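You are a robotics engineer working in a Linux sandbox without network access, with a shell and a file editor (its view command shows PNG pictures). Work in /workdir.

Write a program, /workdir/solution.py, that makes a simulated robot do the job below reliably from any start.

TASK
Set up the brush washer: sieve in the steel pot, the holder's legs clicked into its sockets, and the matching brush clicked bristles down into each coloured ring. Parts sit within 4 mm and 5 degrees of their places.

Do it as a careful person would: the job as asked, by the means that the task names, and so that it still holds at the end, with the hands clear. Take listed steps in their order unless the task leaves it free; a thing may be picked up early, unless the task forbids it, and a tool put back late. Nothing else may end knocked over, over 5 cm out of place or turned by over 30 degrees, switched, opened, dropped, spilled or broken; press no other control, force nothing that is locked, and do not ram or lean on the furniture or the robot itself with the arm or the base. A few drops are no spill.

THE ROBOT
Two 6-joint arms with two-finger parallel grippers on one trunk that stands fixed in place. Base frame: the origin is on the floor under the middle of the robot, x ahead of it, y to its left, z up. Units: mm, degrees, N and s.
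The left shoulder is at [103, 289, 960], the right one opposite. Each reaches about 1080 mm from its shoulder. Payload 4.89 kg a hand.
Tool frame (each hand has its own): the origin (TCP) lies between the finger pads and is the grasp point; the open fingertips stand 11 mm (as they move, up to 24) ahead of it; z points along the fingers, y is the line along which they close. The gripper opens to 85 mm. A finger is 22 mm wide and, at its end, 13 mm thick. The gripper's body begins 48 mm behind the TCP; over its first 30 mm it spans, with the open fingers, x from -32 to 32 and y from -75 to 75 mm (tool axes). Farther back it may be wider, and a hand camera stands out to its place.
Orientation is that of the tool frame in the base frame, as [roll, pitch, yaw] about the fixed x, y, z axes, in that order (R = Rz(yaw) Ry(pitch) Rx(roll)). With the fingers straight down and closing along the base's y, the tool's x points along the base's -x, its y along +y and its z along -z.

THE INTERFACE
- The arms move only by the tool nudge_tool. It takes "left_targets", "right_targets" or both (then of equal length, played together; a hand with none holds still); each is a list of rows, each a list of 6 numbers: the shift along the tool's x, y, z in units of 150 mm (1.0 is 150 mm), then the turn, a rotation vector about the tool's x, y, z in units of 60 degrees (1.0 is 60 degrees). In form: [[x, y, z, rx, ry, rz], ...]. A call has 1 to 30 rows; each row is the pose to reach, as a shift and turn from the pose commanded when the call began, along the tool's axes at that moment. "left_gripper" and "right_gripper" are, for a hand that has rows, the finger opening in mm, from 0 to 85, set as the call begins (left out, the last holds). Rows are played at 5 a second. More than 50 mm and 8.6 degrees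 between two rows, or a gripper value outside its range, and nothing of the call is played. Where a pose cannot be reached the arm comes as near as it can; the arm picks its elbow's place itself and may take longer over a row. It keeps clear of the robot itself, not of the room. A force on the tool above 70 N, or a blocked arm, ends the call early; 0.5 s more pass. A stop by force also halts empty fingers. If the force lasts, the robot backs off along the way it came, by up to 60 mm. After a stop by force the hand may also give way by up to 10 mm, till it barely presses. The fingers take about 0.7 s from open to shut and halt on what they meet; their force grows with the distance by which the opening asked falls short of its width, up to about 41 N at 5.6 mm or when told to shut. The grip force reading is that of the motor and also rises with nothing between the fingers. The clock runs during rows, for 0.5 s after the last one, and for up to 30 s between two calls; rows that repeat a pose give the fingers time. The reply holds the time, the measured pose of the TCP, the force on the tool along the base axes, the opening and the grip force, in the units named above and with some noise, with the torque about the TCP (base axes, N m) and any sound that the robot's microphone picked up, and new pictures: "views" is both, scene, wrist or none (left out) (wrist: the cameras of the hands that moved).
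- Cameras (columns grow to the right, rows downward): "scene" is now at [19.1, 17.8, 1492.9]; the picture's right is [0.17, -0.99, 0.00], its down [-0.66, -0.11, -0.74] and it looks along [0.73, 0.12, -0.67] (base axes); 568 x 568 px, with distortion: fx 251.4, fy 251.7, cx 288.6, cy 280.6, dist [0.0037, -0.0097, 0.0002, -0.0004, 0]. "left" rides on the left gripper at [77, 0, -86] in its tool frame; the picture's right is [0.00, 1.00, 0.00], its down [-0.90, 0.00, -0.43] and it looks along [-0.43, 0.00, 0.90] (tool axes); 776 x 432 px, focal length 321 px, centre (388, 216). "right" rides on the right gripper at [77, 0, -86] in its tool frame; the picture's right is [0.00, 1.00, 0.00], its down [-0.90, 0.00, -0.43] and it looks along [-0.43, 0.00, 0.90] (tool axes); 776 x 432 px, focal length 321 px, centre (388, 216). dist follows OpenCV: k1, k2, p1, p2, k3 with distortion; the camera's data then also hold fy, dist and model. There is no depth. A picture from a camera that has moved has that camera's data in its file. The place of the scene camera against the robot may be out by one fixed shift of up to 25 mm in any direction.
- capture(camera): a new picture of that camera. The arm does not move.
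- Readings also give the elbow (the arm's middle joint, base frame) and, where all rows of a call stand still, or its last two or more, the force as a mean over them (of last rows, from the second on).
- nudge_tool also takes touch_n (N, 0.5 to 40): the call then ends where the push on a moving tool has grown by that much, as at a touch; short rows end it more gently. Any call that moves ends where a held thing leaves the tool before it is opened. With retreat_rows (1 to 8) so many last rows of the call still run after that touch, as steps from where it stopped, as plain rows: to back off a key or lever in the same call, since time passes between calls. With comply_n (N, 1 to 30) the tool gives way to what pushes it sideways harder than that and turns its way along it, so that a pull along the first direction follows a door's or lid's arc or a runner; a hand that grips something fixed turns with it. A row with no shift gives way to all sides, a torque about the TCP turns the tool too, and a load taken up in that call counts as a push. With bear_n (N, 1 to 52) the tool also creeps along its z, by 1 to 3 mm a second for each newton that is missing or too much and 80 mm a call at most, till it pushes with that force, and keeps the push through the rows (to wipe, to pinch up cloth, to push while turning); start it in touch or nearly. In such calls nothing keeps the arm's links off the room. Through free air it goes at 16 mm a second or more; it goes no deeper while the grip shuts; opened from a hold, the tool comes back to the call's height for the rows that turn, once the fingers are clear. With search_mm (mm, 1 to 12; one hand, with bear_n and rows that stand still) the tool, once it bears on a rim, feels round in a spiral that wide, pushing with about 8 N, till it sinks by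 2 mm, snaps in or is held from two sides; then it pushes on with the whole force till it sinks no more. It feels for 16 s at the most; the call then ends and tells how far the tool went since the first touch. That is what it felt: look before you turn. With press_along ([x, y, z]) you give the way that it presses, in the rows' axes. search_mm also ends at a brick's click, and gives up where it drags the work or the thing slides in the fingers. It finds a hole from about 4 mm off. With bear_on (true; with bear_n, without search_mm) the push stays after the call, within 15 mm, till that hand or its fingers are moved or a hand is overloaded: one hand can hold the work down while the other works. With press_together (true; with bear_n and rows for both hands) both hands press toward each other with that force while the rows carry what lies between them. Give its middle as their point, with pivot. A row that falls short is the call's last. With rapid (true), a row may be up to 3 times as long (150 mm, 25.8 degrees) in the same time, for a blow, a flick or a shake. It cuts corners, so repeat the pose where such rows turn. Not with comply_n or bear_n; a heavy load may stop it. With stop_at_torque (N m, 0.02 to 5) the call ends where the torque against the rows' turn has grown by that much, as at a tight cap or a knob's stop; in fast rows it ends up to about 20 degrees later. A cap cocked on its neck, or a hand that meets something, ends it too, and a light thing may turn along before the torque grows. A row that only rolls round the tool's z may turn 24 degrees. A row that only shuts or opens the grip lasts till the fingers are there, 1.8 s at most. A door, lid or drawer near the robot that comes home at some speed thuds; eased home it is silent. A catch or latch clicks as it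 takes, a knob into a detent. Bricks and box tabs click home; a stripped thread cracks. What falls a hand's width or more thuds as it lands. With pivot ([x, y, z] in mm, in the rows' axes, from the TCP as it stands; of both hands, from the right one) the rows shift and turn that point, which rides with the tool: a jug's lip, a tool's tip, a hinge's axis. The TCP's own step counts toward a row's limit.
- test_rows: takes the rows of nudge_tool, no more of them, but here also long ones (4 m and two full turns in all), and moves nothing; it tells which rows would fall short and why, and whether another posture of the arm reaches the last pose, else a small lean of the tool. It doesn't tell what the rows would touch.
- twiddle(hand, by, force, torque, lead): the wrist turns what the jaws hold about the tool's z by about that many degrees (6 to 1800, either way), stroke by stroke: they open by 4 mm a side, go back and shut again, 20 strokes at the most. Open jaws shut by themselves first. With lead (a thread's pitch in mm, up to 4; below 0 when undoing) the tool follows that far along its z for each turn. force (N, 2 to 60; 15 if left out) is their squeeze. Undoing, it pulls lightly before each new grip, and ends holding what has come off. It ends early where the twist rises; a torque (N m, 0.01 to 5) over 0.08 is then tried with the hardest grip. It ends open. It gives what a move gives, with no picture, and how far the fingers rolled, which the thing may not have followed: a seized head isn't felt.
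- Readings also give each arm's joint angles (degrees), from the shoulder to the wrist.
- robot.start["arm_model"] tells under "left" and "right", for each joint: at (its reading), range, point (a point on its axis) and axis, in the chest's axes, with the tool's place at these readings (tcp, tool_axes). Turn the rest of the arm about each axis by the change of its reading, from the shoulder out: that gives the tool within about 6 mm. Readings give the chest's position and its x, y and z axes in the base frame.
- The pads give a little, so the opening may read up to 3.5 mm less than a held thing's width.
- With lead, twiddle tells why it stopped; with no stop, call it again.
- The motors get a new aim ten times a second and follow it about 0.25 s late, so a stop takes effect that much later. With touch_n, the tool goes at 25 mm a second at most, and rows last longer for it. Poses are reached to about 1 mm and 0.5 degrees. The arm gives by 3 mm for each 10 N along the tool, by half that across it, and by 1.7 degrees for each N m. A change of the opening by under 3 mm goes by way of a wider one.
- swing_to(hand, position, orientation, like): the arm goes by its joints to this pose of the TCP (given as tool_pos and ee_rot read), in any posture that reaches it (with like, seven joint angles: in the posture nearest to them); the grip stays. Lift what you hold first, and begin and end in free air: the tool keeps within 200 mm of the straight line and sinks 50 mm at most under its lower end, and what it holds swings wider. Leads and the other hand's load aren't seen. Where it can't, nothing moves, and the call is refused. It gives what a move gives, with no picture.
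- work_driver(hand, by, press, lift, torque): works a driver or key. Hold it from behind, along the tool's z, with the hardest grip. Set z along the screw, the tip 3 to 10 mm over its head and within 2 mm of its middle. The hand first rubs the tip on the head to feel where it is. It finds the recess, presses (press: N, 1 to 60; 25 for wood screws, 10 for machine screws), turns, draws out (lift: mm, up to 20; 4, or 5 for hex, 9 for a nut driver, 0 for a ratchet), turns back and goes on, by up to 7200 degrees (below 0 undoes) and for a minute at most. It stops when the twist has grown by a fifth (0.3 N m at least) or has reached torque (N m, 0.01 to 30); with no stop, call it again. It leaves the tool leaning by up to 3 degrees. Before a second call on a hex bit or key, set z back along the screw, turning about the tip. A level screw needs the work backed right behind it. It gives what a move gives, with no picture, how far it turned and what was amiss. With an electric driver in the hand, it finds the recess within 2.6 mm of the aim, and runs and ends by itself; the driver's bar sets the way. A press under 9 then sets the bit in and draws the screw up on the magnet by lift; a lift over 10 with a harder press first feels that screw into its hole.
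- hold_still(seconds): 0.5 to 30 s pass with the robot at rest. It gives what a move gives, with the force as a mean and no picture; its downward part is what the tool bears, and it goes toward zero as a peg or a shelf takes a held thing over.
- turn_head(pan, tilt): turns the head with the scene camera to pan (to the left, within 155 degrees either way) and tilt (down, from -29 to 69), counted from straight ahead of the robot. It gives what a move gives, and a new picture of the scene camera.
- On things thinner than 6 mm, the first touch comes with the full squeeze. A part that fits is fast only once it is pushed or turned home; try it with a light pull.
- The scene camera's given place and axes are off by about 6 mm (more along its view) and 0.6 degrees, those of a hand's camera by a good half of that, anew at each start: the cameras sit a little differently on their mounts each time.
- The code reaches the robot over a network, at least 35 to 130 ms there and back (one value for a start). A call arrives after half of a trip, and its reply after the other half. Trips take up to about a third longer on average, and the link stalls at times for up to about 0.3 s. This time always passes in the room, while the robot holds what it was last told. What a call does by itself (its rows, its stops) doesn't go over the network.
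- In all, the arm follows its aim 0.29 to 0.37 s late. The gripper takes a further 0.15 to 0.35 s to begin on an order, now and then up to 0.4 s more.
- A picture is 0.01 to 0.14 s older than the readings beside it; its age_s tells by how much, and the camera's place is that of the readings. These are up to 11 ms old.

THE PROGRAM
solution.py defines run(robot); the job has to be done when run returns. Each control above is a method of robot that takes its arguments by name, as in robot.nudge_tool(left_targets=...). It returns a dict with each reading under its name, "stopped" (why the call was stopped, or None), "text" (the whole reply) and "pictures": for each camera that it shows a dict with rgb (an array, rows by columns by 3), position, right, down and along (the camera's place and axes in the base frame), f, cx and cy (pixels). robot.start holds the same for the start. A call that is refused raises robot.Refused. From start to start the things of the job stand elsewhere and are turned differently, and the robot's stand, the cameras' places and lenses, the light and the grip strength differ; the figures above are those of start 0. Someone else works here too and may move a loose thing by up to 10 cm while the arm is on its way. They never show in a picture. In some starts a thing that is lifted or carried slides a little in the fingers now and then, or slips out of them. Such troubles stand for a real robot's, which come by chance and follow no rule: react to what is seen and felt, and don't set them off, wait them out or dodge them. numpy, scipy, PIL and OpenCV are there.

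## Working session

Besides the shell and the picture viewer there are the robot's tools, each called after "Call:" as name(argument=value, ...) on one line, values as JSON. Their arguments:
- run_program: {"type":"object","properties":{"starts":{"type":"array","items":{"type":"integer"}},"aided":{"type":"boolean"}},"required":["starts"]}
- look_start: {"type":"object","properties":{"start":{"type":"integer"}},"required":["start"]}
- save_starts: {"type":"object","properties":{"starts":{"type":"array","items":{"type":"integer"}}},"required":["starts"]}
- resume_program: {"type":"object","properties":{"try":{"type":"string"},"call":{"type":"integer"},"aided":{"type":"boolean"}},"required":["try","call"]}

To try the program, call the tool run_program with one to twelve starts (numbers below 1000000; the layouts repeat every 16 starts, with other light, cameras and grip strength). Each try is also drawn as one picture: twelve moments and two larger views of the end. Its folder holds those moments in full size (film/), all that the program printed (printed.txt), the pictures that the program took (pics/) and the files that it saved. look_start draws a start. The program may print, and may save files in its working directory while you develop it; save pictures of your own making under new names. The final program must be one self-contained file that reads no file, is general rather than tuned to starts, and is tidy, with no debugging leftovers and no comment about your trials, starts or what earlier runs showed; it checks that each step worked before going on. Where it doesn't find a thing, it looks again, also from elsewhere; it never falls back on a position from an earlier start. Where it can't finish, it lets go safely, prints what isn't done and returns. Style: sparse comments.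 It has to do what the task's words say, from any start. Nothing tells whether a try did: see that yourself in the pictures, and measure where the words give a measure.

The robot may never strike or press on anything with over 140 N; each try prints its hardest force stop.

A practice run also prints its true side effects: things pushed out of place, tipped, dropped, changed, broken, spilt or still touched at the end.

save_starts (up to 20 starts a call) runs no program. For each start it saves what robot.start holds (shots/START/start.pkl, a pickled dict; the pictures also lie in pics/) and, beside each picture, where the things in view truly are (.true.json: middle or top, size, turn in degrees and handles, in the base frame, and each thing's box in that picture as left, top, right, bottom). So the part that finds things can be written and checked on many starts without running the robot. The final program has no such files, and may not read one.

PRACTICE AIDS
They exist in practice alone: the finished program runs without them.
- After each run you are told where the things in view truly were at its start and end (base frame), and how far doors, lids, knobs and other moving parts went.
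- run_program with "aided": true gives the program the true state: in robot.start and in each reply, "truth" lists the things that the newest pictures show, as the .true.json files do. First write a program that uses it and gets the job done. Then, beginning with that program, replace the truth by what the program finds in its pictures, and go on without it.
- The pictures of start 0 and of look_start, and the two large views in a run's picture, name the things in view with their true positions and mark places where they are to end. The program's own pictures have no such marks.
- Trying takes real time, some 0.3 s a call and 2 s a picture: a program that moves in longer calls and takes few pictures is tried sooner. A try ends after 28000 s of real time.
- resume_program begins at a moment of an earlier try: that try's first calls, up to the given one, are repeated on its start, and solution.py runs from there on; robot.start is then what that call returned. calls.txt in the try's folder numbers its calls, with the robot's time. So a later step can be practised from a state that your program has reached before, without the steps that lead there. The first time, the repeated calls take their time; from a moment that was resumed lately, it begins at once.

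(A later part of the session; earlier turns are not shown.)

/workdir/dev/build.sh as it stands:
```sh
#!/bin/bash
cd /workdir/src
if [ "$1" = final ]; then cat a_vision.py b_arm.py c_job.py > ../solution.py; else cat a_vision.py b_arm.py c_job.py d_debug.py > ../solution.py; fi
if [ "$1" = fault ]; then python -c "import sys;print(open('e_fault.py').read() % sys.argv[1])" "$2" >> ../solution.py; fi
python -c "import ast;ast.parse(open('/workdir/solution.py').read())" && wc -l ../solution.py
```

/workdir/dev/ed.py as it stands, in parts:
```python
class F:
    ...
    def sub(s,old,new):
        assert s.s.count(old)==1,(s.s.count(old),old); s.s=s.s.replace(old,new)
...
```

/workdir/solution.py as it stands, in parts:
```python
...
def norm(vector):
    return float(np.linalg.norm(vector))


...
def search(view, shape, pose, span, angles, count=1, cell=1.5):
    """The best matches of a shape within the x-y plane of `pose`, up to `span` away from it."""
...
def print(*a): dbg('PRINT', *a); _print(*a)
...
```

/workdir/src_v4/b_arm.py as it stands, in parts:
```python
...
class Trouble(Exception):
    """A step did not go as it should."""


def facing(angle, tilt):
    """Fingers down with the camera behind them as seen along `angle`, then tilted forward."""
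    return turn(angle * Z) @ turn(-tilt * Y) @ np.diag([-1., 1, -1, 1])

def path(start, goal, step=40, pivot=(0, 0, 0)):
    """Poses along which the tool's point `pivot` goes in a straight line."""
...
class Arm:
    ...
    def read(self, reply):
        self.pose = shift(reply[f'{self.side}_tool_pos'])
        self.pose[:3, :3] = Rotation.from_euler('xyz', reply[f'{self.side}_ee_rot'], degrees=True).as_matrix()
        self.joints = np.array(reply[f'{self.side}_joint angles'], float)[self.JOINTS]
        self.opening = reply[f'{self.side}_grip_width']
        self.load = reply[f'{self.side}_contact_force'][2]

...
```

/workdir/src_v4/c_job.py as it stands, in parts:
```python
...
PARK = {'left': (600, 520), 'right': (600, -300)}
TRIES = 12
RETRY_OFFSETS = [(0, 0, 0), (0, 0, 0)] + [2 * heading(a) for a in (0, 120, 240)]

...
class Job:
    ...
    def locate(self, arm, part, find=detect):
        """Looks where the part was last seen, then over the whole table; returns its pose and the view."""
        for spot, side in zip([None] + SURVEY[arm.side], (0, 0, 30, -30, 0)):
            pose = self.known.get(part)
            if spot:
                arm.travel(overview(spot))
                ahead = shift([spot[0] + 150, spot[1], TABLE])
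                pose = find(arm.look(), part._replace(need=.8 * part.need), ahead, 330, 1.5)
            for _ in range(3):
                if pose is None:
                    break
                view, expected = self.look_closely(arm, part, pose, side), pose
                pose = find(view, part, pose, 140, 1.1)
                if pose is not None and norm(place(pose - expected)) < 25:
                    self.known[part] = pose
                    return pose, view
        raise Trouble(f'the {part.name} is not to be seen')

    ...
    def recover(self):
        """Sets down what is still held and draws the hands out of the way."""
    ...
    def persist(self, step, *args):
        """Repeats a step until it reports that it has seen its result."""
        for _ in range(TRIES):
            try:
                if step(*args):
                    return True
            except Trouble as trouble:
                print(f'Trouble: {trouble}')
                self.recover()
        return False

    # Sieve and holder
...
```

Call:
run_program(starts=[0,2,3,6,9,12], aided=true)

```text
start 0: the program ran to its end; ended at 300 s after 191 calls; force stops 0; side effects: none; picture: runs/021_start0/film.png
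truly, at the start (base frame, mm): steel pot middle [903.0, 192.0, 840.0], turned 0.0 degrees; round sieve middle [900.0, 369.0, 845.0], turned 80.0 degrees; brush holder middle [805.0, 571.0, 844.0], turned 164.0 degrees; red bristle brush middle [838.0, -41.0, 818.0], turned 176.0 degrees; yellow bristle brush middle [897.0, -45.0, 818.0], turned 176.0 degrees; green bristle brush middle [778.0, -37.0, 818.0], turned 176.0 degrees; brush rest middle [838.0, -27.0, 809.0], turned -94.0 degrees
truly, at the end (base frame, mm): steel pot middle [904.0, 192.0, 840.0], turned 0.0 degrees; round sieve middle [904.0, 185.0, 849.0], turned 63.0 degrees; brush holder middle [805.0, 571.0, 844.0], turned 164.0 degrees; red bristle brush middle [838.0, -41.0, 818.0], turned 176.0 degrees; yellow bristle brush middle [897.0, -45.0, 818.0], turned 176.0 degrees; green bristle brush middle [778.0, -37.0, 818.0], turned 176.0 degrees
truly, parts that move: orange clamp lever turns from 2 (shut) to 48 (open) degrees: 1.5 at the start, 1.5 to 1.5 on the way, 1.5 at the end
Trouble: let go at [897.5 369.7] to [938.7 316.1]
Trouble: let go at [896.8 362.5] to [889.4 432.1]
Trouble: let go at [891.1 383.1] to [938.6 315.8]
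Trouble: let go at [902.1 360.4] to [894.8 430. ]
Trouble: let go at [901.1 382.1] to [938.6 315.8]
Trouble: let go at [913.2 361.7] to [905.8 431.3]
The brush washer is set up.
calls 192 cpu 63

start 2: the program ran to its end; ended at 291 s after 190 calls; force stops 0; side effects: none; picture: runs/021_start2/film.png
truly, at the start (base frame, mm): steel pot middle [812.0, 107.0, 840.0], turned -85.0 degrees; round sieve middle [818.0, 264.0, 845.0], turned -46.0 degrees; brush holder middle [826.0, 450.0, 844.0], turned 31.0 degrees; red bristle brush middle [839.0, -92.0, 818.0], turned 175.0 degrees; yellow bristle brush middle [899.0, -96.0, 818.0], turned 175.0 degrees; green bristle brush middle [779.0, -87.0, 818.0], turned 175.0 degrees
truly, at the end (base frame, mm): steel pot middle [812.0, 107.0, 840.0], turned -85.0 degrees; round sieve middle [805.0, 107.0, 849.0], turned -68.0 degrees; brush holder middle [826.0, 450.0, 844.0], turned 31.0 degrees; red bristle brush middle [839.0, -92.0, 818.0], turned 175.0 degrees; yellow bristle brush middle [899.0, -96.0, 818.0], turned 175.0 degrees; green bristle brush middle [779.0, -87.0, 818.0], turned 175.0 degrees
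truly, parts that move: orange clamp lever turns from 2 (shut) to 48 (open) degrees: 1.5 at the start, 1.5 to 1.5 on the way, 1.5 at the end
Trouble: let go at [817.9 265.1] to [857.9 231. ]
Trouble: let go at [835.7 249. ] to [838.7 318.9]
Trouble: let go at [836.8 299.7] to [857.7 231. ]
Trouble: let go at [842.1 284.1] to [841.9 354.1]
Trouble: let go at [841.9 304.3] to [857.2 231.4]
Trouble: let go at [847.7 276.6] to [848.1 346.6]
The brush washer is set up.
calls 191 cpu 58

start 3: the program ran to its end; ended at 328 s after 215 calls; force stops 0; side effects: none; picture: runs/021_start3/film.png
truly, at the start (base frame, mm): steel pot middle [755.0, 112.0, 840.0], turned -154.0 degrees; round sieve middle [731.0, 297.0, 845.0], turned -111.0 degrees; brush holder middle [751.0, 445.0, 844.0], turned -95.0 degrees; red bristle brush middle [729.0, -128.0, 818.0], turned 171.0 degrees; yellow bristle brush middle [788.0, -137.0, 818.0], turned 171.0 degrees; green bristle brush middle [670.0, -119.0, 818.0], turned 171.0 degrees; brush rest middle [731.0, -115.0, 809.0], turned -99.0 degrees
truly, at the end (base frame, mm): steel pot middle [755.0, 112.0, 840.0], turned -154.0 degrees; round sieve middle [752.0, 119.0, 849.0], turned -136.0 degrees; brush holder middle [751.0, 445.0, 844.0], turned -95.0 degrees; red bristle brush middle [729.0, -128.0, 818.0], turned 171.0 degrees; yellow bristle brush middle [788.0, -137.0, 818.0], turned 171.0 degrees; green bristle brush middle [670.0, -119.0, 818.0], turned 171.0 degrees; brush rest middle [731.0, -115.0, 809.0], turned -99.0 degrees
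truly, parts that move: orange clamp lever turns from 2 (shut) to 48 (open) degrees: 1.5 at the start, 1.5 to 1.5 on the way, 1.5 at the end
Trouble: the sieve has moved
Trouble: let go at [808.2 254.5] to [811.2 324.4]
Trouble: let go at [809.2 294.3] to [808.6 364.3]
Trouble: let go at [808.8 323.2] to [806.1 242.3]
Trouble: let go at [813.3 312.5] to [811.  382.5]
Trouble: let go at [812.5 347.9] to [805.3 242.8]
Trouble: let go at [812.6 318.5] to [809.8 388.4]
The brush washer is set up.
calls 216 cpu 65

start 6: the program ran to its end; ended at 295 s after 191 calls; force stops 0; side effects: none; picture: runs/021_start6/film.png
truly, at the start (base frame, mm): steel pot middle [886.0, 212.0, 840.0], turned -90.0 degrees; round sieve middle [847.0, 387.0, 845.0], turned -21.0 degrees; brush holder middle [830.0, 529.0, 844.0], turned -1.0 degrees; red bristle brush middle [853.0, -20.0, 818.0], turned 177.0 degrees; yellow bristle brush middle [913.0, -23.0, 818.0], turned 177.0 degrees; green bristle brush middle [794.0, -17.0, 818.0], turned 177.0 degrees
truly, at the end (base frame, mm): steel pot middle [886.0, 212.0, 840.0], turned -90.0 degrees; round sieve middle [879.0, 212.0, 849.0], turned -42.0 degrees; brush holder middle [830.0, 529.0, 844.0], turned -1.0 degrees; red bristle brush middle [853.0, -20.0, 818.0], turned 177.0 degrees; yellow bristle brush middle [913.0, -23.0, 818.0], turned 177.0 degrees; green bristle brush middle [794.0, -17.0, 818.0], turned 177.0 degrees
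truly, parts that move: orange clamp lever turns from 2 (shut) to 48 (open) degrees: 1.5 at the start, 1.5 to 1.5 on the way, 1.5 at the end
Trouble: let go at [846.3 388.5] to [912.5 343.1]
Trouble: let go at [872.3 369.8] to [864.4 439.4]
Trouble: let go at [870.2 391.3] to [912.4 343.3]
Trouble: let go at [886.7 371.3] to [878.6 440.8]
Trouble: let go at [883.2 403.4] to [912.4 343.3]
Trouble: let go at [895.7 379.1] to [886.9 448.5]
The brush washer is set up.
calls 192 cpu 59

start 9: the program ran to its end; ended at 307 s after 204 calls; force stops 0; side effects: none; picture: runs/021_start9/film.png
truly, at the start (base frame, mm): steel pot middle [811.0, 224.0, 840.0], turned 53.0 degrees; round sieve middle [821.0, 404.0, 845.0], turned 24.0 degrees; brush holder middle [819.0, 561.0, 844.0], turned -39.0 degrees; red bristle brush middle [797.0, -20.0, 818.0], turned 172.0 degrees; yellow bristle brush middle [856.0, -28.0, 818.0], turned 172.0 degrees; green bristle brush middle [737.0, -11.0, 818.0], turned 172.0 degrees; brush rest middle [798.0, -6.0, 809.0], turned -98.0 degrees
truly, at the end (base frame, mm): steel pot middle [811.0, 224.0, 840.0], turned 53.0 degrees; round sieve middle [817.0, 221.0, 849.0], turned 13.0 degrees; brush holder middle [819.0, 561.0, 844.0], turned -39.0 degrees; red bristle brush middle [797.0, -20.0, 818.0], turned 172.0 degrees; yellow bristle brush middle [856.0, -28.0, 818.0], turned 172.0 degrees; green bristle brush middle [737.0, -11.0, 818.0], turned 172.0 degrees
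truly, parts that move: orange clamp lever turns from 2 (shut) to 48 (open) degrees: 1.5 at the start, 1.5 to 1.5 on the way, 1.5 at the end
Trouble: let go at [820.4 404.1] to [851.7 351. ]
Trouble: let go at [830.  381.8] to [821.3 451.3]
Trouble: let go at [827.7 411.8] to [851.5 351. ]
Trouble: let go at [834.3 388.7] to [824.9 458.1]
Trouble: let go at [830.2 418.5] to [851.6 350.8]
Trouble: let go at [842.3 384.5] to [833.3 453.9]
Trouble: the part slipped out of the fingers
The brush washer is set up.
calls 205 cpu 64

start 12: the program ran to its end; ended at 338 s after 230 calls; force stops 0; side effects: none; picture: runs/021_start12/film.png
truly, at the start (base frame, mm): steel pot middle [694.0, 163.0, 840.0], turned 88.0 degrees; round sieve middle [785.0, 306.0, 845.0], turned -38.0 degrees; brush holder middle [717.0, 476.0, 844.0], turned 43.0 degrees; red bristle brush middle [755.0, -84.0, 818.0], turned -153.0 degrees; yellow bristle brush middle [808.0, -57.0, 818.0], turned -153.0 degrees; green bristle brush middle [701.0, -110.0, 818.0], turned -153.0 degrees; brush rest middle [748.0, -72.0, 809.0], turned -63.0 degrees
truly, at the end (base frame, mm): steel pot middle [694.0, 163.0, 840.0], turned 88.0 degrees; round sieve middle [701.0, 164.0, 849.0], turned -67.0 degrees; brush holder middle [717.0, 476.0, 844.0], turned 43.0 degrees; red bristle brush middle [755.0, -84.0, 818.0], turned -153.0 degrees; yellow bristle brush middle [808.0, -57.0, 818.0], turned -153.0 degrees; green bristle brush middle [701.0, -110.0, 818.0], turned -153.0 degrees; brush rest middle [748.0, -72.0, 809.0], turned -63.0 degrees
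truly, parts that move: orange clamp lever turns from 2 (shut) to 48 (open) degrees: 1.5 at the start, 1.5 to 1.5 on the way, 1.5 at the end
Trouble: let go at [786.  306.1] to [751.1 288.9]
Trouble: let go at [777.5 303.9] to [776.5 373.9]
Trouble: let go at [777.  318.1] to [751.2 288.8]
Trouble: let go at [767.  302.3] to [766.3 372.3]
Trouble: let go at [765.6 339.2] to [751.1 288.9]
Trouble: let go at [759.6 319.4] to [757.4 389.4]
Trouble: the part slipped out of the fingers
Trouble: the part slipped out of the fingers
The brush washer is set up.
calls 231 cpu 64
```

```bash
cd /workdir && python - <<'EOF'
import sys; sys.path.insert(0,'dev')
from ed import F
with F('b_arm.py') as f:
    f.sub('''    """A step did not go as it should."""
''','''    """A step did not go as it should."""


class Lost(Trouble):
    """A part has been looked for all over the table."""
''')
with F('c_job.py') as f:
    f.sub("TRIES = 12\n","TRIES, SEARCHES = 16, 4\n")
    f.sub("raise Trouble(f'the {part.name} is not to be seen')","raise Lost(f'the {part.name} is not to be seen')")
    f.sub('''        for _ in range(TRIES):
            try:
                if step(*args):
                    return True
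            except Trouble as trouble:
                print(f'Trouble: {trouble}')
                self.recover()
        return False
''','''        searches = 0
        for _ in range(TRIES):
            try:
                if step(*args):
                    return True
            except Trouble as trouble:
                print(f'Trouble: {trouble}')
                self.recover()
                searches += isinstance(trouble, Lost)
                if searches == SEARCHES:
                    break
        return False
''')
EOF
dev/build.sh final && awk 'length>120{print FILENAME": "FNR": "length}' solution.py; python -m pyflakes solution.py 2>&1 | head; python - <<'EOF'
import ast,re,collections
src=open('/workdir/solution.py').read(); t=ast.parse(src)
names=collections.Counter(re.findall(r'[A-Za-z_]\w*',src))
defs=[n.name for n in ast.walk(t) if isinstance(n,(ast.FunctionDef,ast.ClassDef))]+[x.id for n in t.body if isinstance(n,ast.Assign) for tg in n.targets for x in ast.walk(tg) if isinstance(x,ast.Name)]
print('used once:',[d for d in defs if names[d]<2])
print([l.strip() for l in src.split('\n') if re.search(r'open\(|truth|pickle|print\(',l)])
EOF
grep -n '#' solution.py | cut -c1-150
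```

```text
1138 ../solution.py
python3.13: No module named pyflakes
used once: ['run']
["print(f'Trouble: {trouble}')", "print('Not done: ' + '; '.join(undone) if undone else 'The brush washer is set up.')"]
18:LOWEST = TABLE + 165  # an empty hand at this height is above all that stands on the table
19:CAMERA, SIGHT = np.array([77, 0, -86.]), np.array([-.43, 0, .903])  # in the tool frame
22:# Geometry
80:# The parts, as the edges that they show. Normals point to where the channel is higher.
165:# `heights`: where a part's origin may lie above the table; `need`: the least score of a true match.
176:# Vision
294:    state = np.r_[state, np.zeros(len(pairs))]  # each edge may lie off by a bias of its own
349:    if part.name.endswith('brush') and score > .6 * part.need:  # a brush looks much the same end for end
397:# The arms
440:        self.hold = None  # the held part's pose in the tool frame
573:# The job
619:        self.known = {}  # where each part was last seen
620:        self.home = None  # where the holder first stood
621:        self.sound = None  # the last click or pop of the part that is being pressed
623:        self.standing = set()  # colours of the rings that have a brush in them
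624:        self.trail = []  # poses that the held part has been carried through
625:        self.approach = 0  # heading along which the right hand brings the brushes
626:        self.post = None  # where the left hand stands to watch them
630:            if self.sound == 'pop':  # it does not tell which part came loose
633:    # Finding things
695:    # Handling
806:    # Sieve and holder
984:    # Brushes
```

```bash
cd /workdir && rm -rf src_v5 && cp -r src src_v5 && md5sum solution.py
```

```text
f029dc3e0142e44ba19223736194ff75  solution.py
```

Call:
run_program(starts=[87,88,89,90,91,92,93,94,95,96,97,98])

```text
start 87: the program ran to its end; ended at 572 s after 307 calls; force stops 0; side effects: none; picture: runs/022_start87/film.png
truly, at the start (base frame, mm): steel pot middle [836.0, 176.0, 840.0], turned -105.0 degrees; round sieve middle [830.0, 399.0, 845.0], turned -56.0 degrees; brush holder middle [842.0, 540.0, 844.0], turned 92.0 degrees; red bristle brush middle [857.0, -60.0, 818.0], turned -164.0 degrees; yellow bristle brush middle [915.0, -44.0, 818.0], turned -164.0 degrees; green bristle brush middle [799.0, -76.0, 818.0], turned -164.0 degrees
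truly, at the end (base frame, mm): steel pot middle [836.0, 176.0, 840.0], turned -105.0 degrees; round sieve middle [829.0, 179.0, 849.0], turned -72.0 degrees; brush holder middle [827.0, 187.0, 900.0], turned 15.0 degrees; red bristle brush middle [848.0, 197.0, 946.0], turned 33.0 degrees; yellow bristle brush middle [803.0, 185.0, 946.0], turned 8.0 degrees; green bristle brush middle [836.0, 152.0, 946.0], turned 26.0 degrees
truly, parts that move: orange clamp lever turns from 2 (shut) to 48 (open) degrees: 1.5 at the start, 1.5 to 1.5 on the way, 1.5 at the end
Trouble: the holder has moved
Trouble: the part slipped out of the fingers
Trouble: the part slipped out of the fingers
The brush washer is set up.

start 88: the program ran to its end; ended at 420 s after 244 calls; force stops 0; side effects: none; picture: runs/022_start88/film.png
truly, at the start (base frame, mm): steel pot middle [844.0, 123.0, 840.0], turned -83.0 degrees; round sieve middle [900.0, 281.0, 845.0], turned -4.0 degrees; brush holder middle [851.0, 474.0, 844.0], turned -119.0 degrees; red bristle brush middle [846.0, -118.0, 818.0], turned -176.0 degrees; yellow bristle brush middle [905.0, -114.0, 818.0], turned -176.0 degrees; green bristle brush middle [786.0, -123.0, 818.0], turned -176.0 degrees
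truly, at the end (base frame, mm): steel pot middle [844.0, 123.0, 840.0], turned -84.0 degrees; round sieve middle [837.0, 121.0, 849.0], turned -16.0 degrees; brush holder middle [833.0, 113.0, 900.0], turned 156.0 degrees; red bristle brush middle [810.0, 119.0, 946.0], turned 27.0 degrees; yellow bristle brush middle [853.0, 100.0, 946.0], turned 29.0 degrees; green bristle brush middle [848.0, 147.0, 946.0], turned 30.0 degrees; brush rest middle [845.0, -105.0, 809.0], turned -85.0 degrees
truly, parts that move: orange clamp lever turns from 2 (shut) to 48 (open) degrees: 1.5 at the start, 1.5 to 1.5 on the way, 1.5 at the end
The brush washer is set up.

start 89: the program ran to its end; ended at 442 s after 245 calls; force stops 0; side effects: none; picture: runs/022_start89/film.png
truly, at the start (base frame, mm): steel pot middle [811.0, 224.0, 840.0], turned 53.0 degrees; round sieve middle [821.0, 404.0, 845.0], turned 24.0 degrees; brush holder middle [819.0, 561.0, 844.0], turned -39.0 degrees; red bristle brush middle [797.0, -20.0, 818.0], turned 172.0 degrees; yellow bristle brush middle [856.0, -28.0, 818.0], turned 172.0 degrees; green bristle brush middle [737.0, -11.0, 818.0], turned 172.0 degrees; brush rest middle [798.0, -6.0, 809.0], turned -98.0 degrees
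truly, at the end (base frame, mm): steel pot middle [811.0, 224.0, 840.0], turned 53.0 degrees; round sieve middle [817.0, 221.0, 849.0], turned 10.0 degrees; brush holder middle [825.0, 224.0, 900.0], turned -67.0 degrees; red bristle brush middle [838.0, 204.0, 946.0], turned 35.0 degrees; yellow bristle brush middle [820.0, 247.0, 946.0], turned 30.0 degrees; green bristle brush middle [792.0, 210.0, 946.0], turned 28.0 degrees
truly, parts that move: orange clamp lever turns from 2 (shut) to 48 (open) degrees: 1.5 at the start, 1.5 to 1.5 on the way, 1.5 at the end
The brush washer is set up.

start 90: the program ran to its end; ended at 442 s after 241 calls; force stops 0; side effects: none; picture: runs/022_start90/film.png
truly, at the start (base frame, mm): steel pot middle [816.0, 209.0, 840.0], turned 113.0 degrees; round sieve middle [800.0, 390.0, 845.0], turned 2.0 degrees; brush holder middle [825.0, 596.0, 844.0], turned -28.0 degrees; red bristle brush middle [857.0, -47.0, 818.0], turned 144.0 degrees; yellow bristle brush middle [906.0, -82.0, 818.0], turned 144.0 degrees; green bristle brush middle [809.0, -12.0, 818.0], turned 144.0 degrees
truly, at the end (base frame, mm): steel pot middle [816.0, 209.0, 840.0], turned 113.0 degrees; round sieve middle [822.0, 212.0, 849.0], turned -11.0 degrees; brush holder middle [824.0, 221.0, 900.0], turned -8.0 degrees; red bristle brush middle [848.0, 222.0, 946.0], turned 31.0 degrees; yellow bristle brush middle [801.0, 228.0, 946.0], turned 32.0 degrees; green bristle brush middle [819.0, 185.0, 946.0], turned 29.0 degrees
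truly, parts that move: orange clamp lever turns from 2 (shut) to 48 (open) degrees: 1.5 at the start, 1.5 to 1.5 on the way, 1.5 at the end
The brush washer is set up.

start 91: the program ran to its end; ended at 455 s after 256 calls; force stops 0; side effects: none; picture: runs/022_start91/film.png
truly, at the start (base frame, mm): steel pot middle [793.0, 120.0, 840.0], turned -146.0 degrees; round sieve middle [855.0, 328.0, 845.0], turned 101.0 degrees; brush holder middle [799.0, 486.0, 844.0], turned 2.0 degrees; red bristle brush middle [809.0, -117.0, 818.0], turned -157.0 degrees; yellow bristle brush middle [864.0, -93.0, 818.0], turned -157.0 degrees; green bristle brush middle [754.0, -140.0, 818.0], turned -157.0 degrees; brush rest middle [803.0, -104.0, 809.0], turned -67.0 degrees
truly, at the end (base frame, mm): steel pot middle [793.0, 120.0, 840.0], turned -146.0 degrees; round sieve middle [789.0, 125.0, 849.0], turned 85.0 degrees; brush holder middle [793.0, 134.0, 900.0], turned -26.0 degrees; red bristle brush middle [816.0, 127.0, 946.0], turned 29.0 degrees; yellow bristle brush middle [774.0, 148.0, 946.0], turned 23.0 degrees; green bristle brush middle [777.0, 101.0, 946.0], turned 29.0 degrees; brush rest middle [804.0, -104.0, 809.0], turned -66.0 degrees
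truly, parts that move: orange clamp lever turns from 2 (shut) to 48 (open) degrees: 1.5 at the start, 1.5 to 1.5 on the way, 1.5 at the end
Trouble: the part slipped out of the fingers
The brush washer is set up.

start 92: the program ran to its end; ended at 421 s after 261 calls; force stops 0; side effects: none; picture: runs/022_start92/film.png
truly, at the start (base frame, mm): steel pot middle [694.0, 163.0, 840.0], turned 88.0 degrees; round sieve middle [785.0, 306.0, 845.0], turned -38.0 degrees; brush holder middle [717.0, 476.0, 844.0], turned 43.0 degrees; red bristle brush middle [755.0, -84.0, 818.0], turned -153.0 degrees; yellow bristle brush middle [808.0, -57.0, 818.0], turned -153.0 degrees; green bristle brush middle [701.0, -110.0, 818.0], turned -153.0 degrees; brush rest middle [748.0, -72.0, 809.0], turned -63.0 degrees
truly, at the end (base frame, mm): steel pot middle [694.0, 163.0, 840.0], turned 88.0 degrees; round sieve middle [701.0, 162.0, 849.0], turned -50.0 degrees; brush holder middle [692.0, 163.0, 900.0], turned 88.0 degrees; red bristle brush middle [689.0, 186.0, 946.0], turned 34.0 degrees; yellow bristle brush middle [687.0, 140.0, 946.0], turned 37.0 degrees; green bristle brush middle [728.0, 162.0, 946.0], turned 34.0 degrees; brush rest middle [749.0, -72.0, 809.0], turned -63.0 degrees
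truly, parts that move: orange clamp lever turns from 2 (shut) to 48 (open) degrees: 1.5 at the start, 1.5 to 1.5 on the way, 1.5 at the end
The brush washer is set up.

start 93: the program ran to its end; ended at 431 s after 241 calls; force stops 0; side effects: none; picture: runs/022_start93/film.png
truly, at the start (base frame, mm): steel pot middle [771.0, 160.0, 840.0], turned 2.0 degrees; round sieve middle [743.0, 328.0, 845.0], turned -77.0 degrees; brush holder middle [757.0, 535.0, 844.0], turned 5.0 degrees; red bristle brush middle [745.0, -33.0, 818.0], turned 178.0 degrees; yellow bristle brush middle [805.0, -34.0, 818.0], turned 178.0 degrees; green bristle brush middle [685.0, -31.0, 818.0], turned 178.0 degrees; brush rest middle [745.0, -19.0, 809.0], turned -91.0 degrees
truly, at the end (base frame, mm): steel pot middle [771.0, 160.0, 840.0], turned 2.0 degrees; round sieve middle [772.0, 153.0, 849.0], turned -90.0 degrees; brush holder middle [771.0, 162.0, 900.0], turned 2.0 degrees; red bristle brush middle [794.0, 167.0, 946.0], turned 32.0 degrees; yellow bristle brush middle [747.0, 166.0, 946.0], turned 33.0 degrees; green bristle brush middle [772.0, 126.0, 946.0], turned 29.0 degrees
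truly, parts that move: orange clamp lever turns from 2 (shut) to 48 (open) degrees: 1.5 at the start, 1.5 to 1.5 on the way, 1.5 at the end
The brush washer is set up.

start 94: the program ran to its end; ended at 493 s after 270 calls; force stops 0; side effects: none; picture: runs/022_start94/film.png
truly, at the start (base frame, mm): steel pot middle [723.0, 191.0, 840.0], turned 174.0 degrees; round sieve middle [784.0, 364.0, 845.0], turned -1.0 degrees; brush holder middle [780.0, 530.0, 844.0], turned -155.0 degrees; red bristle brush middle [724.0, -38.0, 818.0], turned -173.0 degrees; yellow bristle brush middle [784.0, -30.0, 818.0], turned -173.0 degrees; green bristle brush middle [665.0, -45.0, 818.0], turned -173.0 degrees; brush rest middle [722.0, -24.0, 809.0], turned -83.0 degrees
truly, at the end (base frame, mm): steel pot middle [723.0, 191.0, 840.0], turned 174.0 degrees; round sieve middle [724.0, 198.0, 849.0], turned -9.0 degrees; brush holder middle [723.0, 189.0, 900.0], turned 174.0 degrees; red bristle brush middle [699.0, 187.0, 946.0], turned 30.0 degrees; yellow bristle brush middle [746.0, 182.0, 946.0], turned 37.0 degrees; green bristle brush middle [727.0, 225.0, 946.0], turned 30.0 degrees; brush rest middle [722.0, -24.0, 809.0], turned -83.0 degrees
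truly, parts that move: orange clamp lever turns from 2 (shut) to 48 (open) degrees: 1.5 at the start, 1.5 to 1.5 on the way, 1.5 at the end
Trouble: the part slipped out of the fingers
Trouble: the part slipped out of the fingers
The brush washer is set up.

start 95: the program ran to its end; ended at 421 s after 240 calls; force stops 0; side effects: none; picture: runs/022_start95/film.png
truly, at the start (base frame, mm): steel pot middle [753.0, 187.0, 840.0], turned 14.0 degrees; round sieve middle [806.0, 326.0, 845.0], turned 92.0 degrees; brush holder middle [769.0, 489.0, 844.0], turned 167.0 degrees; red bristle brush middle [740.0, -83.0, 818.0], turned -167.0 degrees; yellow bristle brush middle [798.0, -70.0, 818.0], turned -167.0 degrees; green bristle brush middle [681.0, -97.0, 818.0], turned -167.0 degrees; brush rest middle [736.0, -70.0, 809.0], turned -77.0 degrees; gesso tub lid middle [980.0, 420.0, 884.0], turned 0.0 degrees
truly, at the end (base frame, mm): steel pot middle [753.0, 187.0, 840.0], turned 14.0 degrees; round sieve middle [756.0, 180.0, 849.0], turned 80.0 degrees; brush holder middle [748.0, 174.0, 900.0], turned 134.0 degrees; red bristle brush middle [729.0, 187.0, 946.0], turned 27.0 degrees; yellow bristle brush middle [761.0, 154.0, 946.0], turned 28.0 degrees; green bristle brush middle [774.0, 199.0, 946.0], turned 32.0 degrees; brush rest middle [738.0, -70.0, 809.0], turned -76.0 degrees
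truly, parts that move: orange clamp lever turns from 2 (shut) to 48 (open) degrees: 1.5 at the start, 1.5 to 1.5 on the way, 1.5 at the end
The brush washer is set up.

start 96: the program ran to its end; ended at 454 s after 251 calls; force stops 0; side effects: none; picture: runs/022_start96/film.png
truly, at the start (base frame, mm): steel pot middle [903.0, 192.0, 840.0], turned 0.0 degrees; round sieve middle [900.0, 369.0, 845.0], turned 80.0 degrees; brush holder middle [805.0, 571.0, 844.0], turned 164.0 degrees; red bristle brush middle [838.0, -41.0, 818.0], turned 176.0 degrees; yellow bristle brush middle [897.0, -45.0, 818.0], turned 176.0 degrees; green bristle brush middle [778.0, -37.0, 818.0], turned 176.0 degrees
truly, at the end (base frame, mm): steel pot middle [903.0, 192.0, 840.0], turned 0.0 degrees; round sieve middle [903.0, 186.0, 849.0], turned 66.0 degrees; brush holder middle [911.0, 180.0, 900.0], turned -121.0 degrees; red bristle brush middle [903.0, 158.0, 946.0], turned 22.0 degrees; yellow bristle brush middle [927.0, 198.0, 946.0], turned 30.0 degrees; green bristle brush middle [880.0, 199.0, 946.0], turned 24.0 degrees
truly, parts that move: orange clamp lever turns from 2 (shut) to 48 (open) degrees: 1.5 at the start, 1.5 to 1.5 on the way, 1.5 at the end
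The brush washer is set up.

start 97: the program ran to its end; ended at 426 s after 246 calls; force stops 0; side effects: none; picture: runs/022_start97/film.png
truly, at the start (base frame, mm): steel pot middle [850.0, 115.0, 840.0], turned 124.0 degrees; round sieve middle [826.0, 287.0, 845.0], turned 157.0 degrees; brush holder middle [902.0, 444.0, 844.0], turned -16.0 degrees; red bristle brush middle [867.0, -109.0, 818.0], turned 174.0 degrees; yellow bristle brush middle [927.0, -115.0, 818.0], turned 174.0 degrees; green bristle brush middle [808.0, -104.0, 818.0], turned 174.0 degrees
truly, at the end (base frame, mm): steel pot middle [850.0, 116.0, 840.0], turned 124.0 degrees; round sieve middle [857.0, 120.0, 849.0], turned 149.0 degrees; brush holder middle [855.0, 129.0, 900.0], turned 4.0 degrees; red bristle brush middle [878.0, 135.0, 946.0], turned 24.0 degrees; yellow bristle brush middle [832.0, 132.0, 946.0], turned 25.0 degrees; green bristle brush middle [858.0, 93.0, 946.0], turned 21.0 degrees
truly, parts that move: orange clamp lever turns from 2 (shut) to 48 (open) degrees: 1.5 at the start, 1.5 to 1.5 on the way, 1.5 at the end
The brush washer is set up.

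start 98: the program ran to its end; ended at 442 s after 252 calls; force stops 0; side effects: none; picture: runs/022_start98/film.png
truly, at the start (base frame, mm): steel pot middle [812.0, 107.0, 840.0], turned -85.0 degrees; round sieve middle [818.0, 264.0, 845.0], turned -46.0 degrees; brush holder middle [826.0, 450.0, 844.0], turned 31.0 degrees; red bristle brush middle [839.0, -92.0, 818.0], turned 175.0 degrees; yellow bristle brush middle [899.0, -96.0, 818.0], turned 175.0 degrees; green bristle brush middle [779.0, -87.0, 818.0], turned 175.0 degrees; brush rest middle [839.0, -78.0, 809.0], turned -95.0 degrees
truly, at the end (base frame, mm): steel pot middle [812.0, 107.0, 840.0], turned -85.0 degrees; round sieve middle [805.0, 107.0, 849.0], turned -57.0 degrees; brush holder middle [815.0, 107.0, 900.0], turned -85.0 degrees; red bristle brush middle [821.0, 84.0, 946.0], turned 29.0 degrees; yellow bristle brush middle [817.0, 131.0, 946.0], turned 22.0 degrees; green bristle brush middle [779.0, 104.0, 946.0], turned 22.0 degrees
truly, parts that move: orange clamp lever turns from 2 (shut) to 48 (open) degrees: 1.5 at the start, 1.5 to 1.5 on the way, 1.5 at the end
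The brush washer is set up.
```

View /workdir/runs/022_start87/film.png

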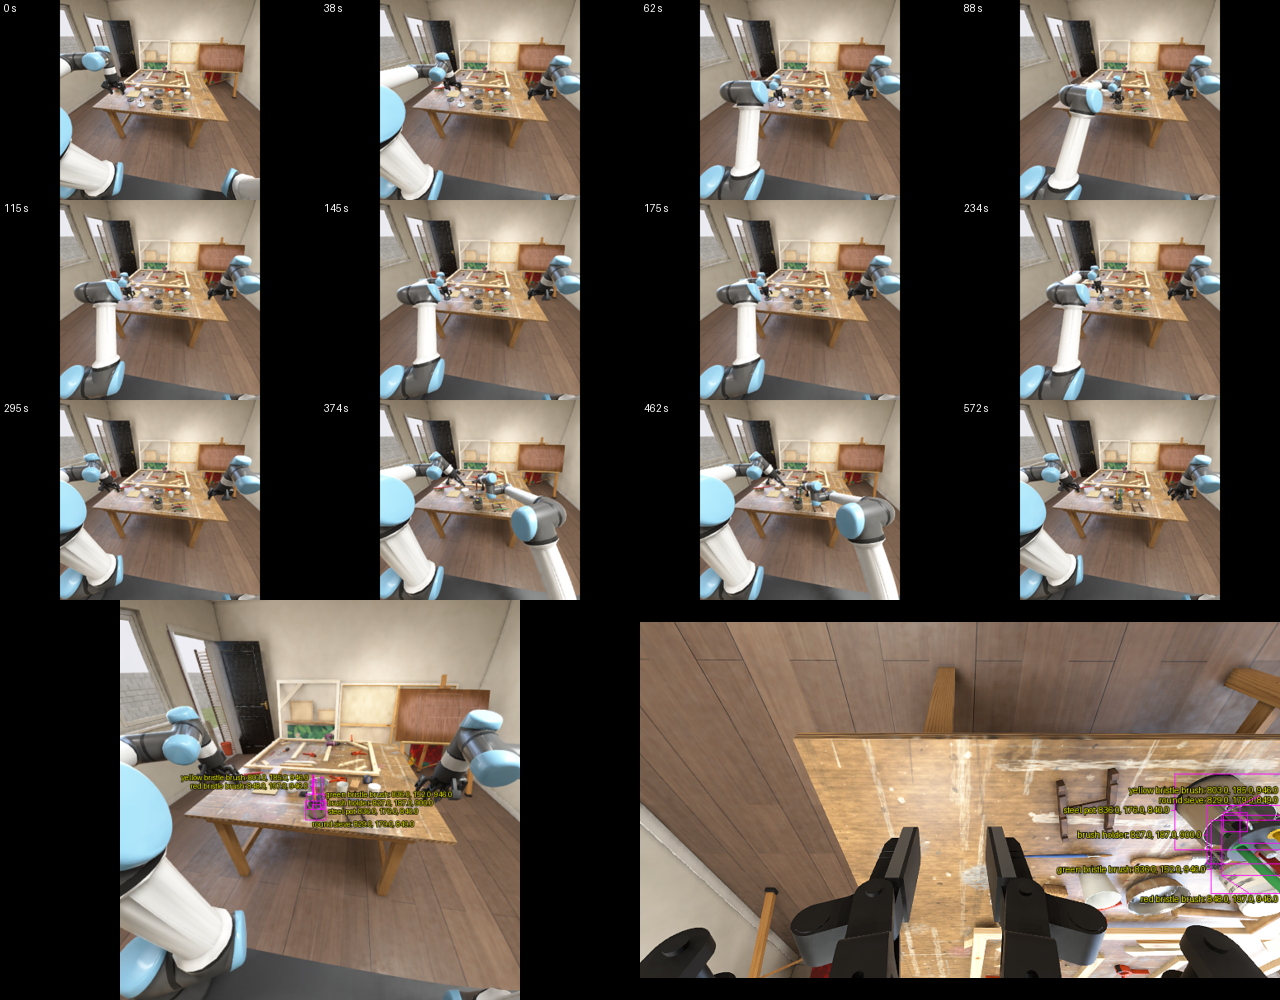

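```bash
cd /workdir && md5sum solution.py runs/022_start87/solution.py && ls runs/022_start87/pics | tail -6 && python - <<'EOF'
import numpy as np, glob, cv2
# pot xy, pot turn, sieve xy, holder turn, red, yellow, green: the true end states reported above
T={87:(836,176,-105,829,179,15,848,197,803,185,836,152),88:(844,123,-84,837,121,156,810,119,853,100,848,147),
89:(811,224,53,817,221,-67,838,204,820,247,792,210),90:(816,209,113,822,212,-8,848,222,801,228,819,185),
91:(793,120,-146,789,125,-26,816,127,774,148,777,101),92:(694,163,88,701,162,88,689,186,687,140,728,162),
93:(771,160,2,772,153,2,794,167,747,166,772,126),94:(723,191,174,724,198,174,699,187,746,182,727,225),
95:(753,187,14,756,180,134,729,187,761,154,774,199),96:(903,192,0,903,186,-121,903,158,927,198,880,199),
97:(850,116,124,857,120,4,878,135,832,132,858,93),98:(812,107,-85,805,107,-85,821,84,817,131,779,104)}
h=lambda a:np.array([np.cos(np.radians(a)),np.sin(np.radians(a))])
for s,t in T.items():
    axis=np.array(t[:2])-7*h(t[2]+90); b=np.array(t[6:]).reshape(3,2)
    print(s,'sieve %.1f mm'%np.linalg.norm(t[3:5]-axis),'holder %d deg'%((t[5]-t[2]+60)%120-60),'brushes',[round(float(np.linalg.norm(p-axis-27*h(t[5]+a))),1) for p,a in zip(b,(30,150,270))])
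tiles=[]
for s in T:
    f=sorted(glob.glob(f'runs/022_start{s}/pics/*left.png'))[-1]; tiles.append(cv2.resize(cv2.imread(f)[130:400,268:508],None,fx=1.2,fy=1.2))
cv2.imwrite('pics/ends.png',np.vstack([np.hstack(tiles[i:i+6]) for i in (0,6)]))
EOF
```

```text
f029dc3e0142e44ba19223736194ff75  solution.py
f029dc3e0142e44ba19223736194ff75  runs/022_start87/solution.py
345_left.json
345_left.png
346_right.json
346_right.png
347_left.json
347_left.png
87 sieve 1.2 mm holder 0 deg brushes [0.3, 0.3, 0.4]
88 sieve 1.3 mm holder 0 deg brushes [0.5, 0.4, 0.1]
89 sieve 1.3 mm holder 0 deg brushes [0.5, 0.4, 0.8]
90 sieve 0.5 mm holder -1 deg brushes [0.5, 0.4, 0.3]
91 sieve 0.8 mm holder 0 deg brushes [0.7, 0.2, 0.6]
92 sieve 0.8 mm holder 0 deg brushes [0.9, 0.3, 0.2]
93 sieve 0.8 mm holder 0 deg brushes [0.3, 0.5, 0.2]
94 sieve 0.3 mm holder 0 deg brushes [0.1, 0.4, 0.5]
95 sieve 1.3 mm holder 0 deg brushes [0.7, 0.2, 0.1]
96 sieve 1.0 mm holder -1 deg brushes [0.5, 0.4, 0.2]
97 sieve 1.2 mm holder 0 deg brushes [0.2, 0.5, 0.3]
98 sieve 0.6 mm holder 0 deg brushes [0.6, 0.6, 0.9]
```

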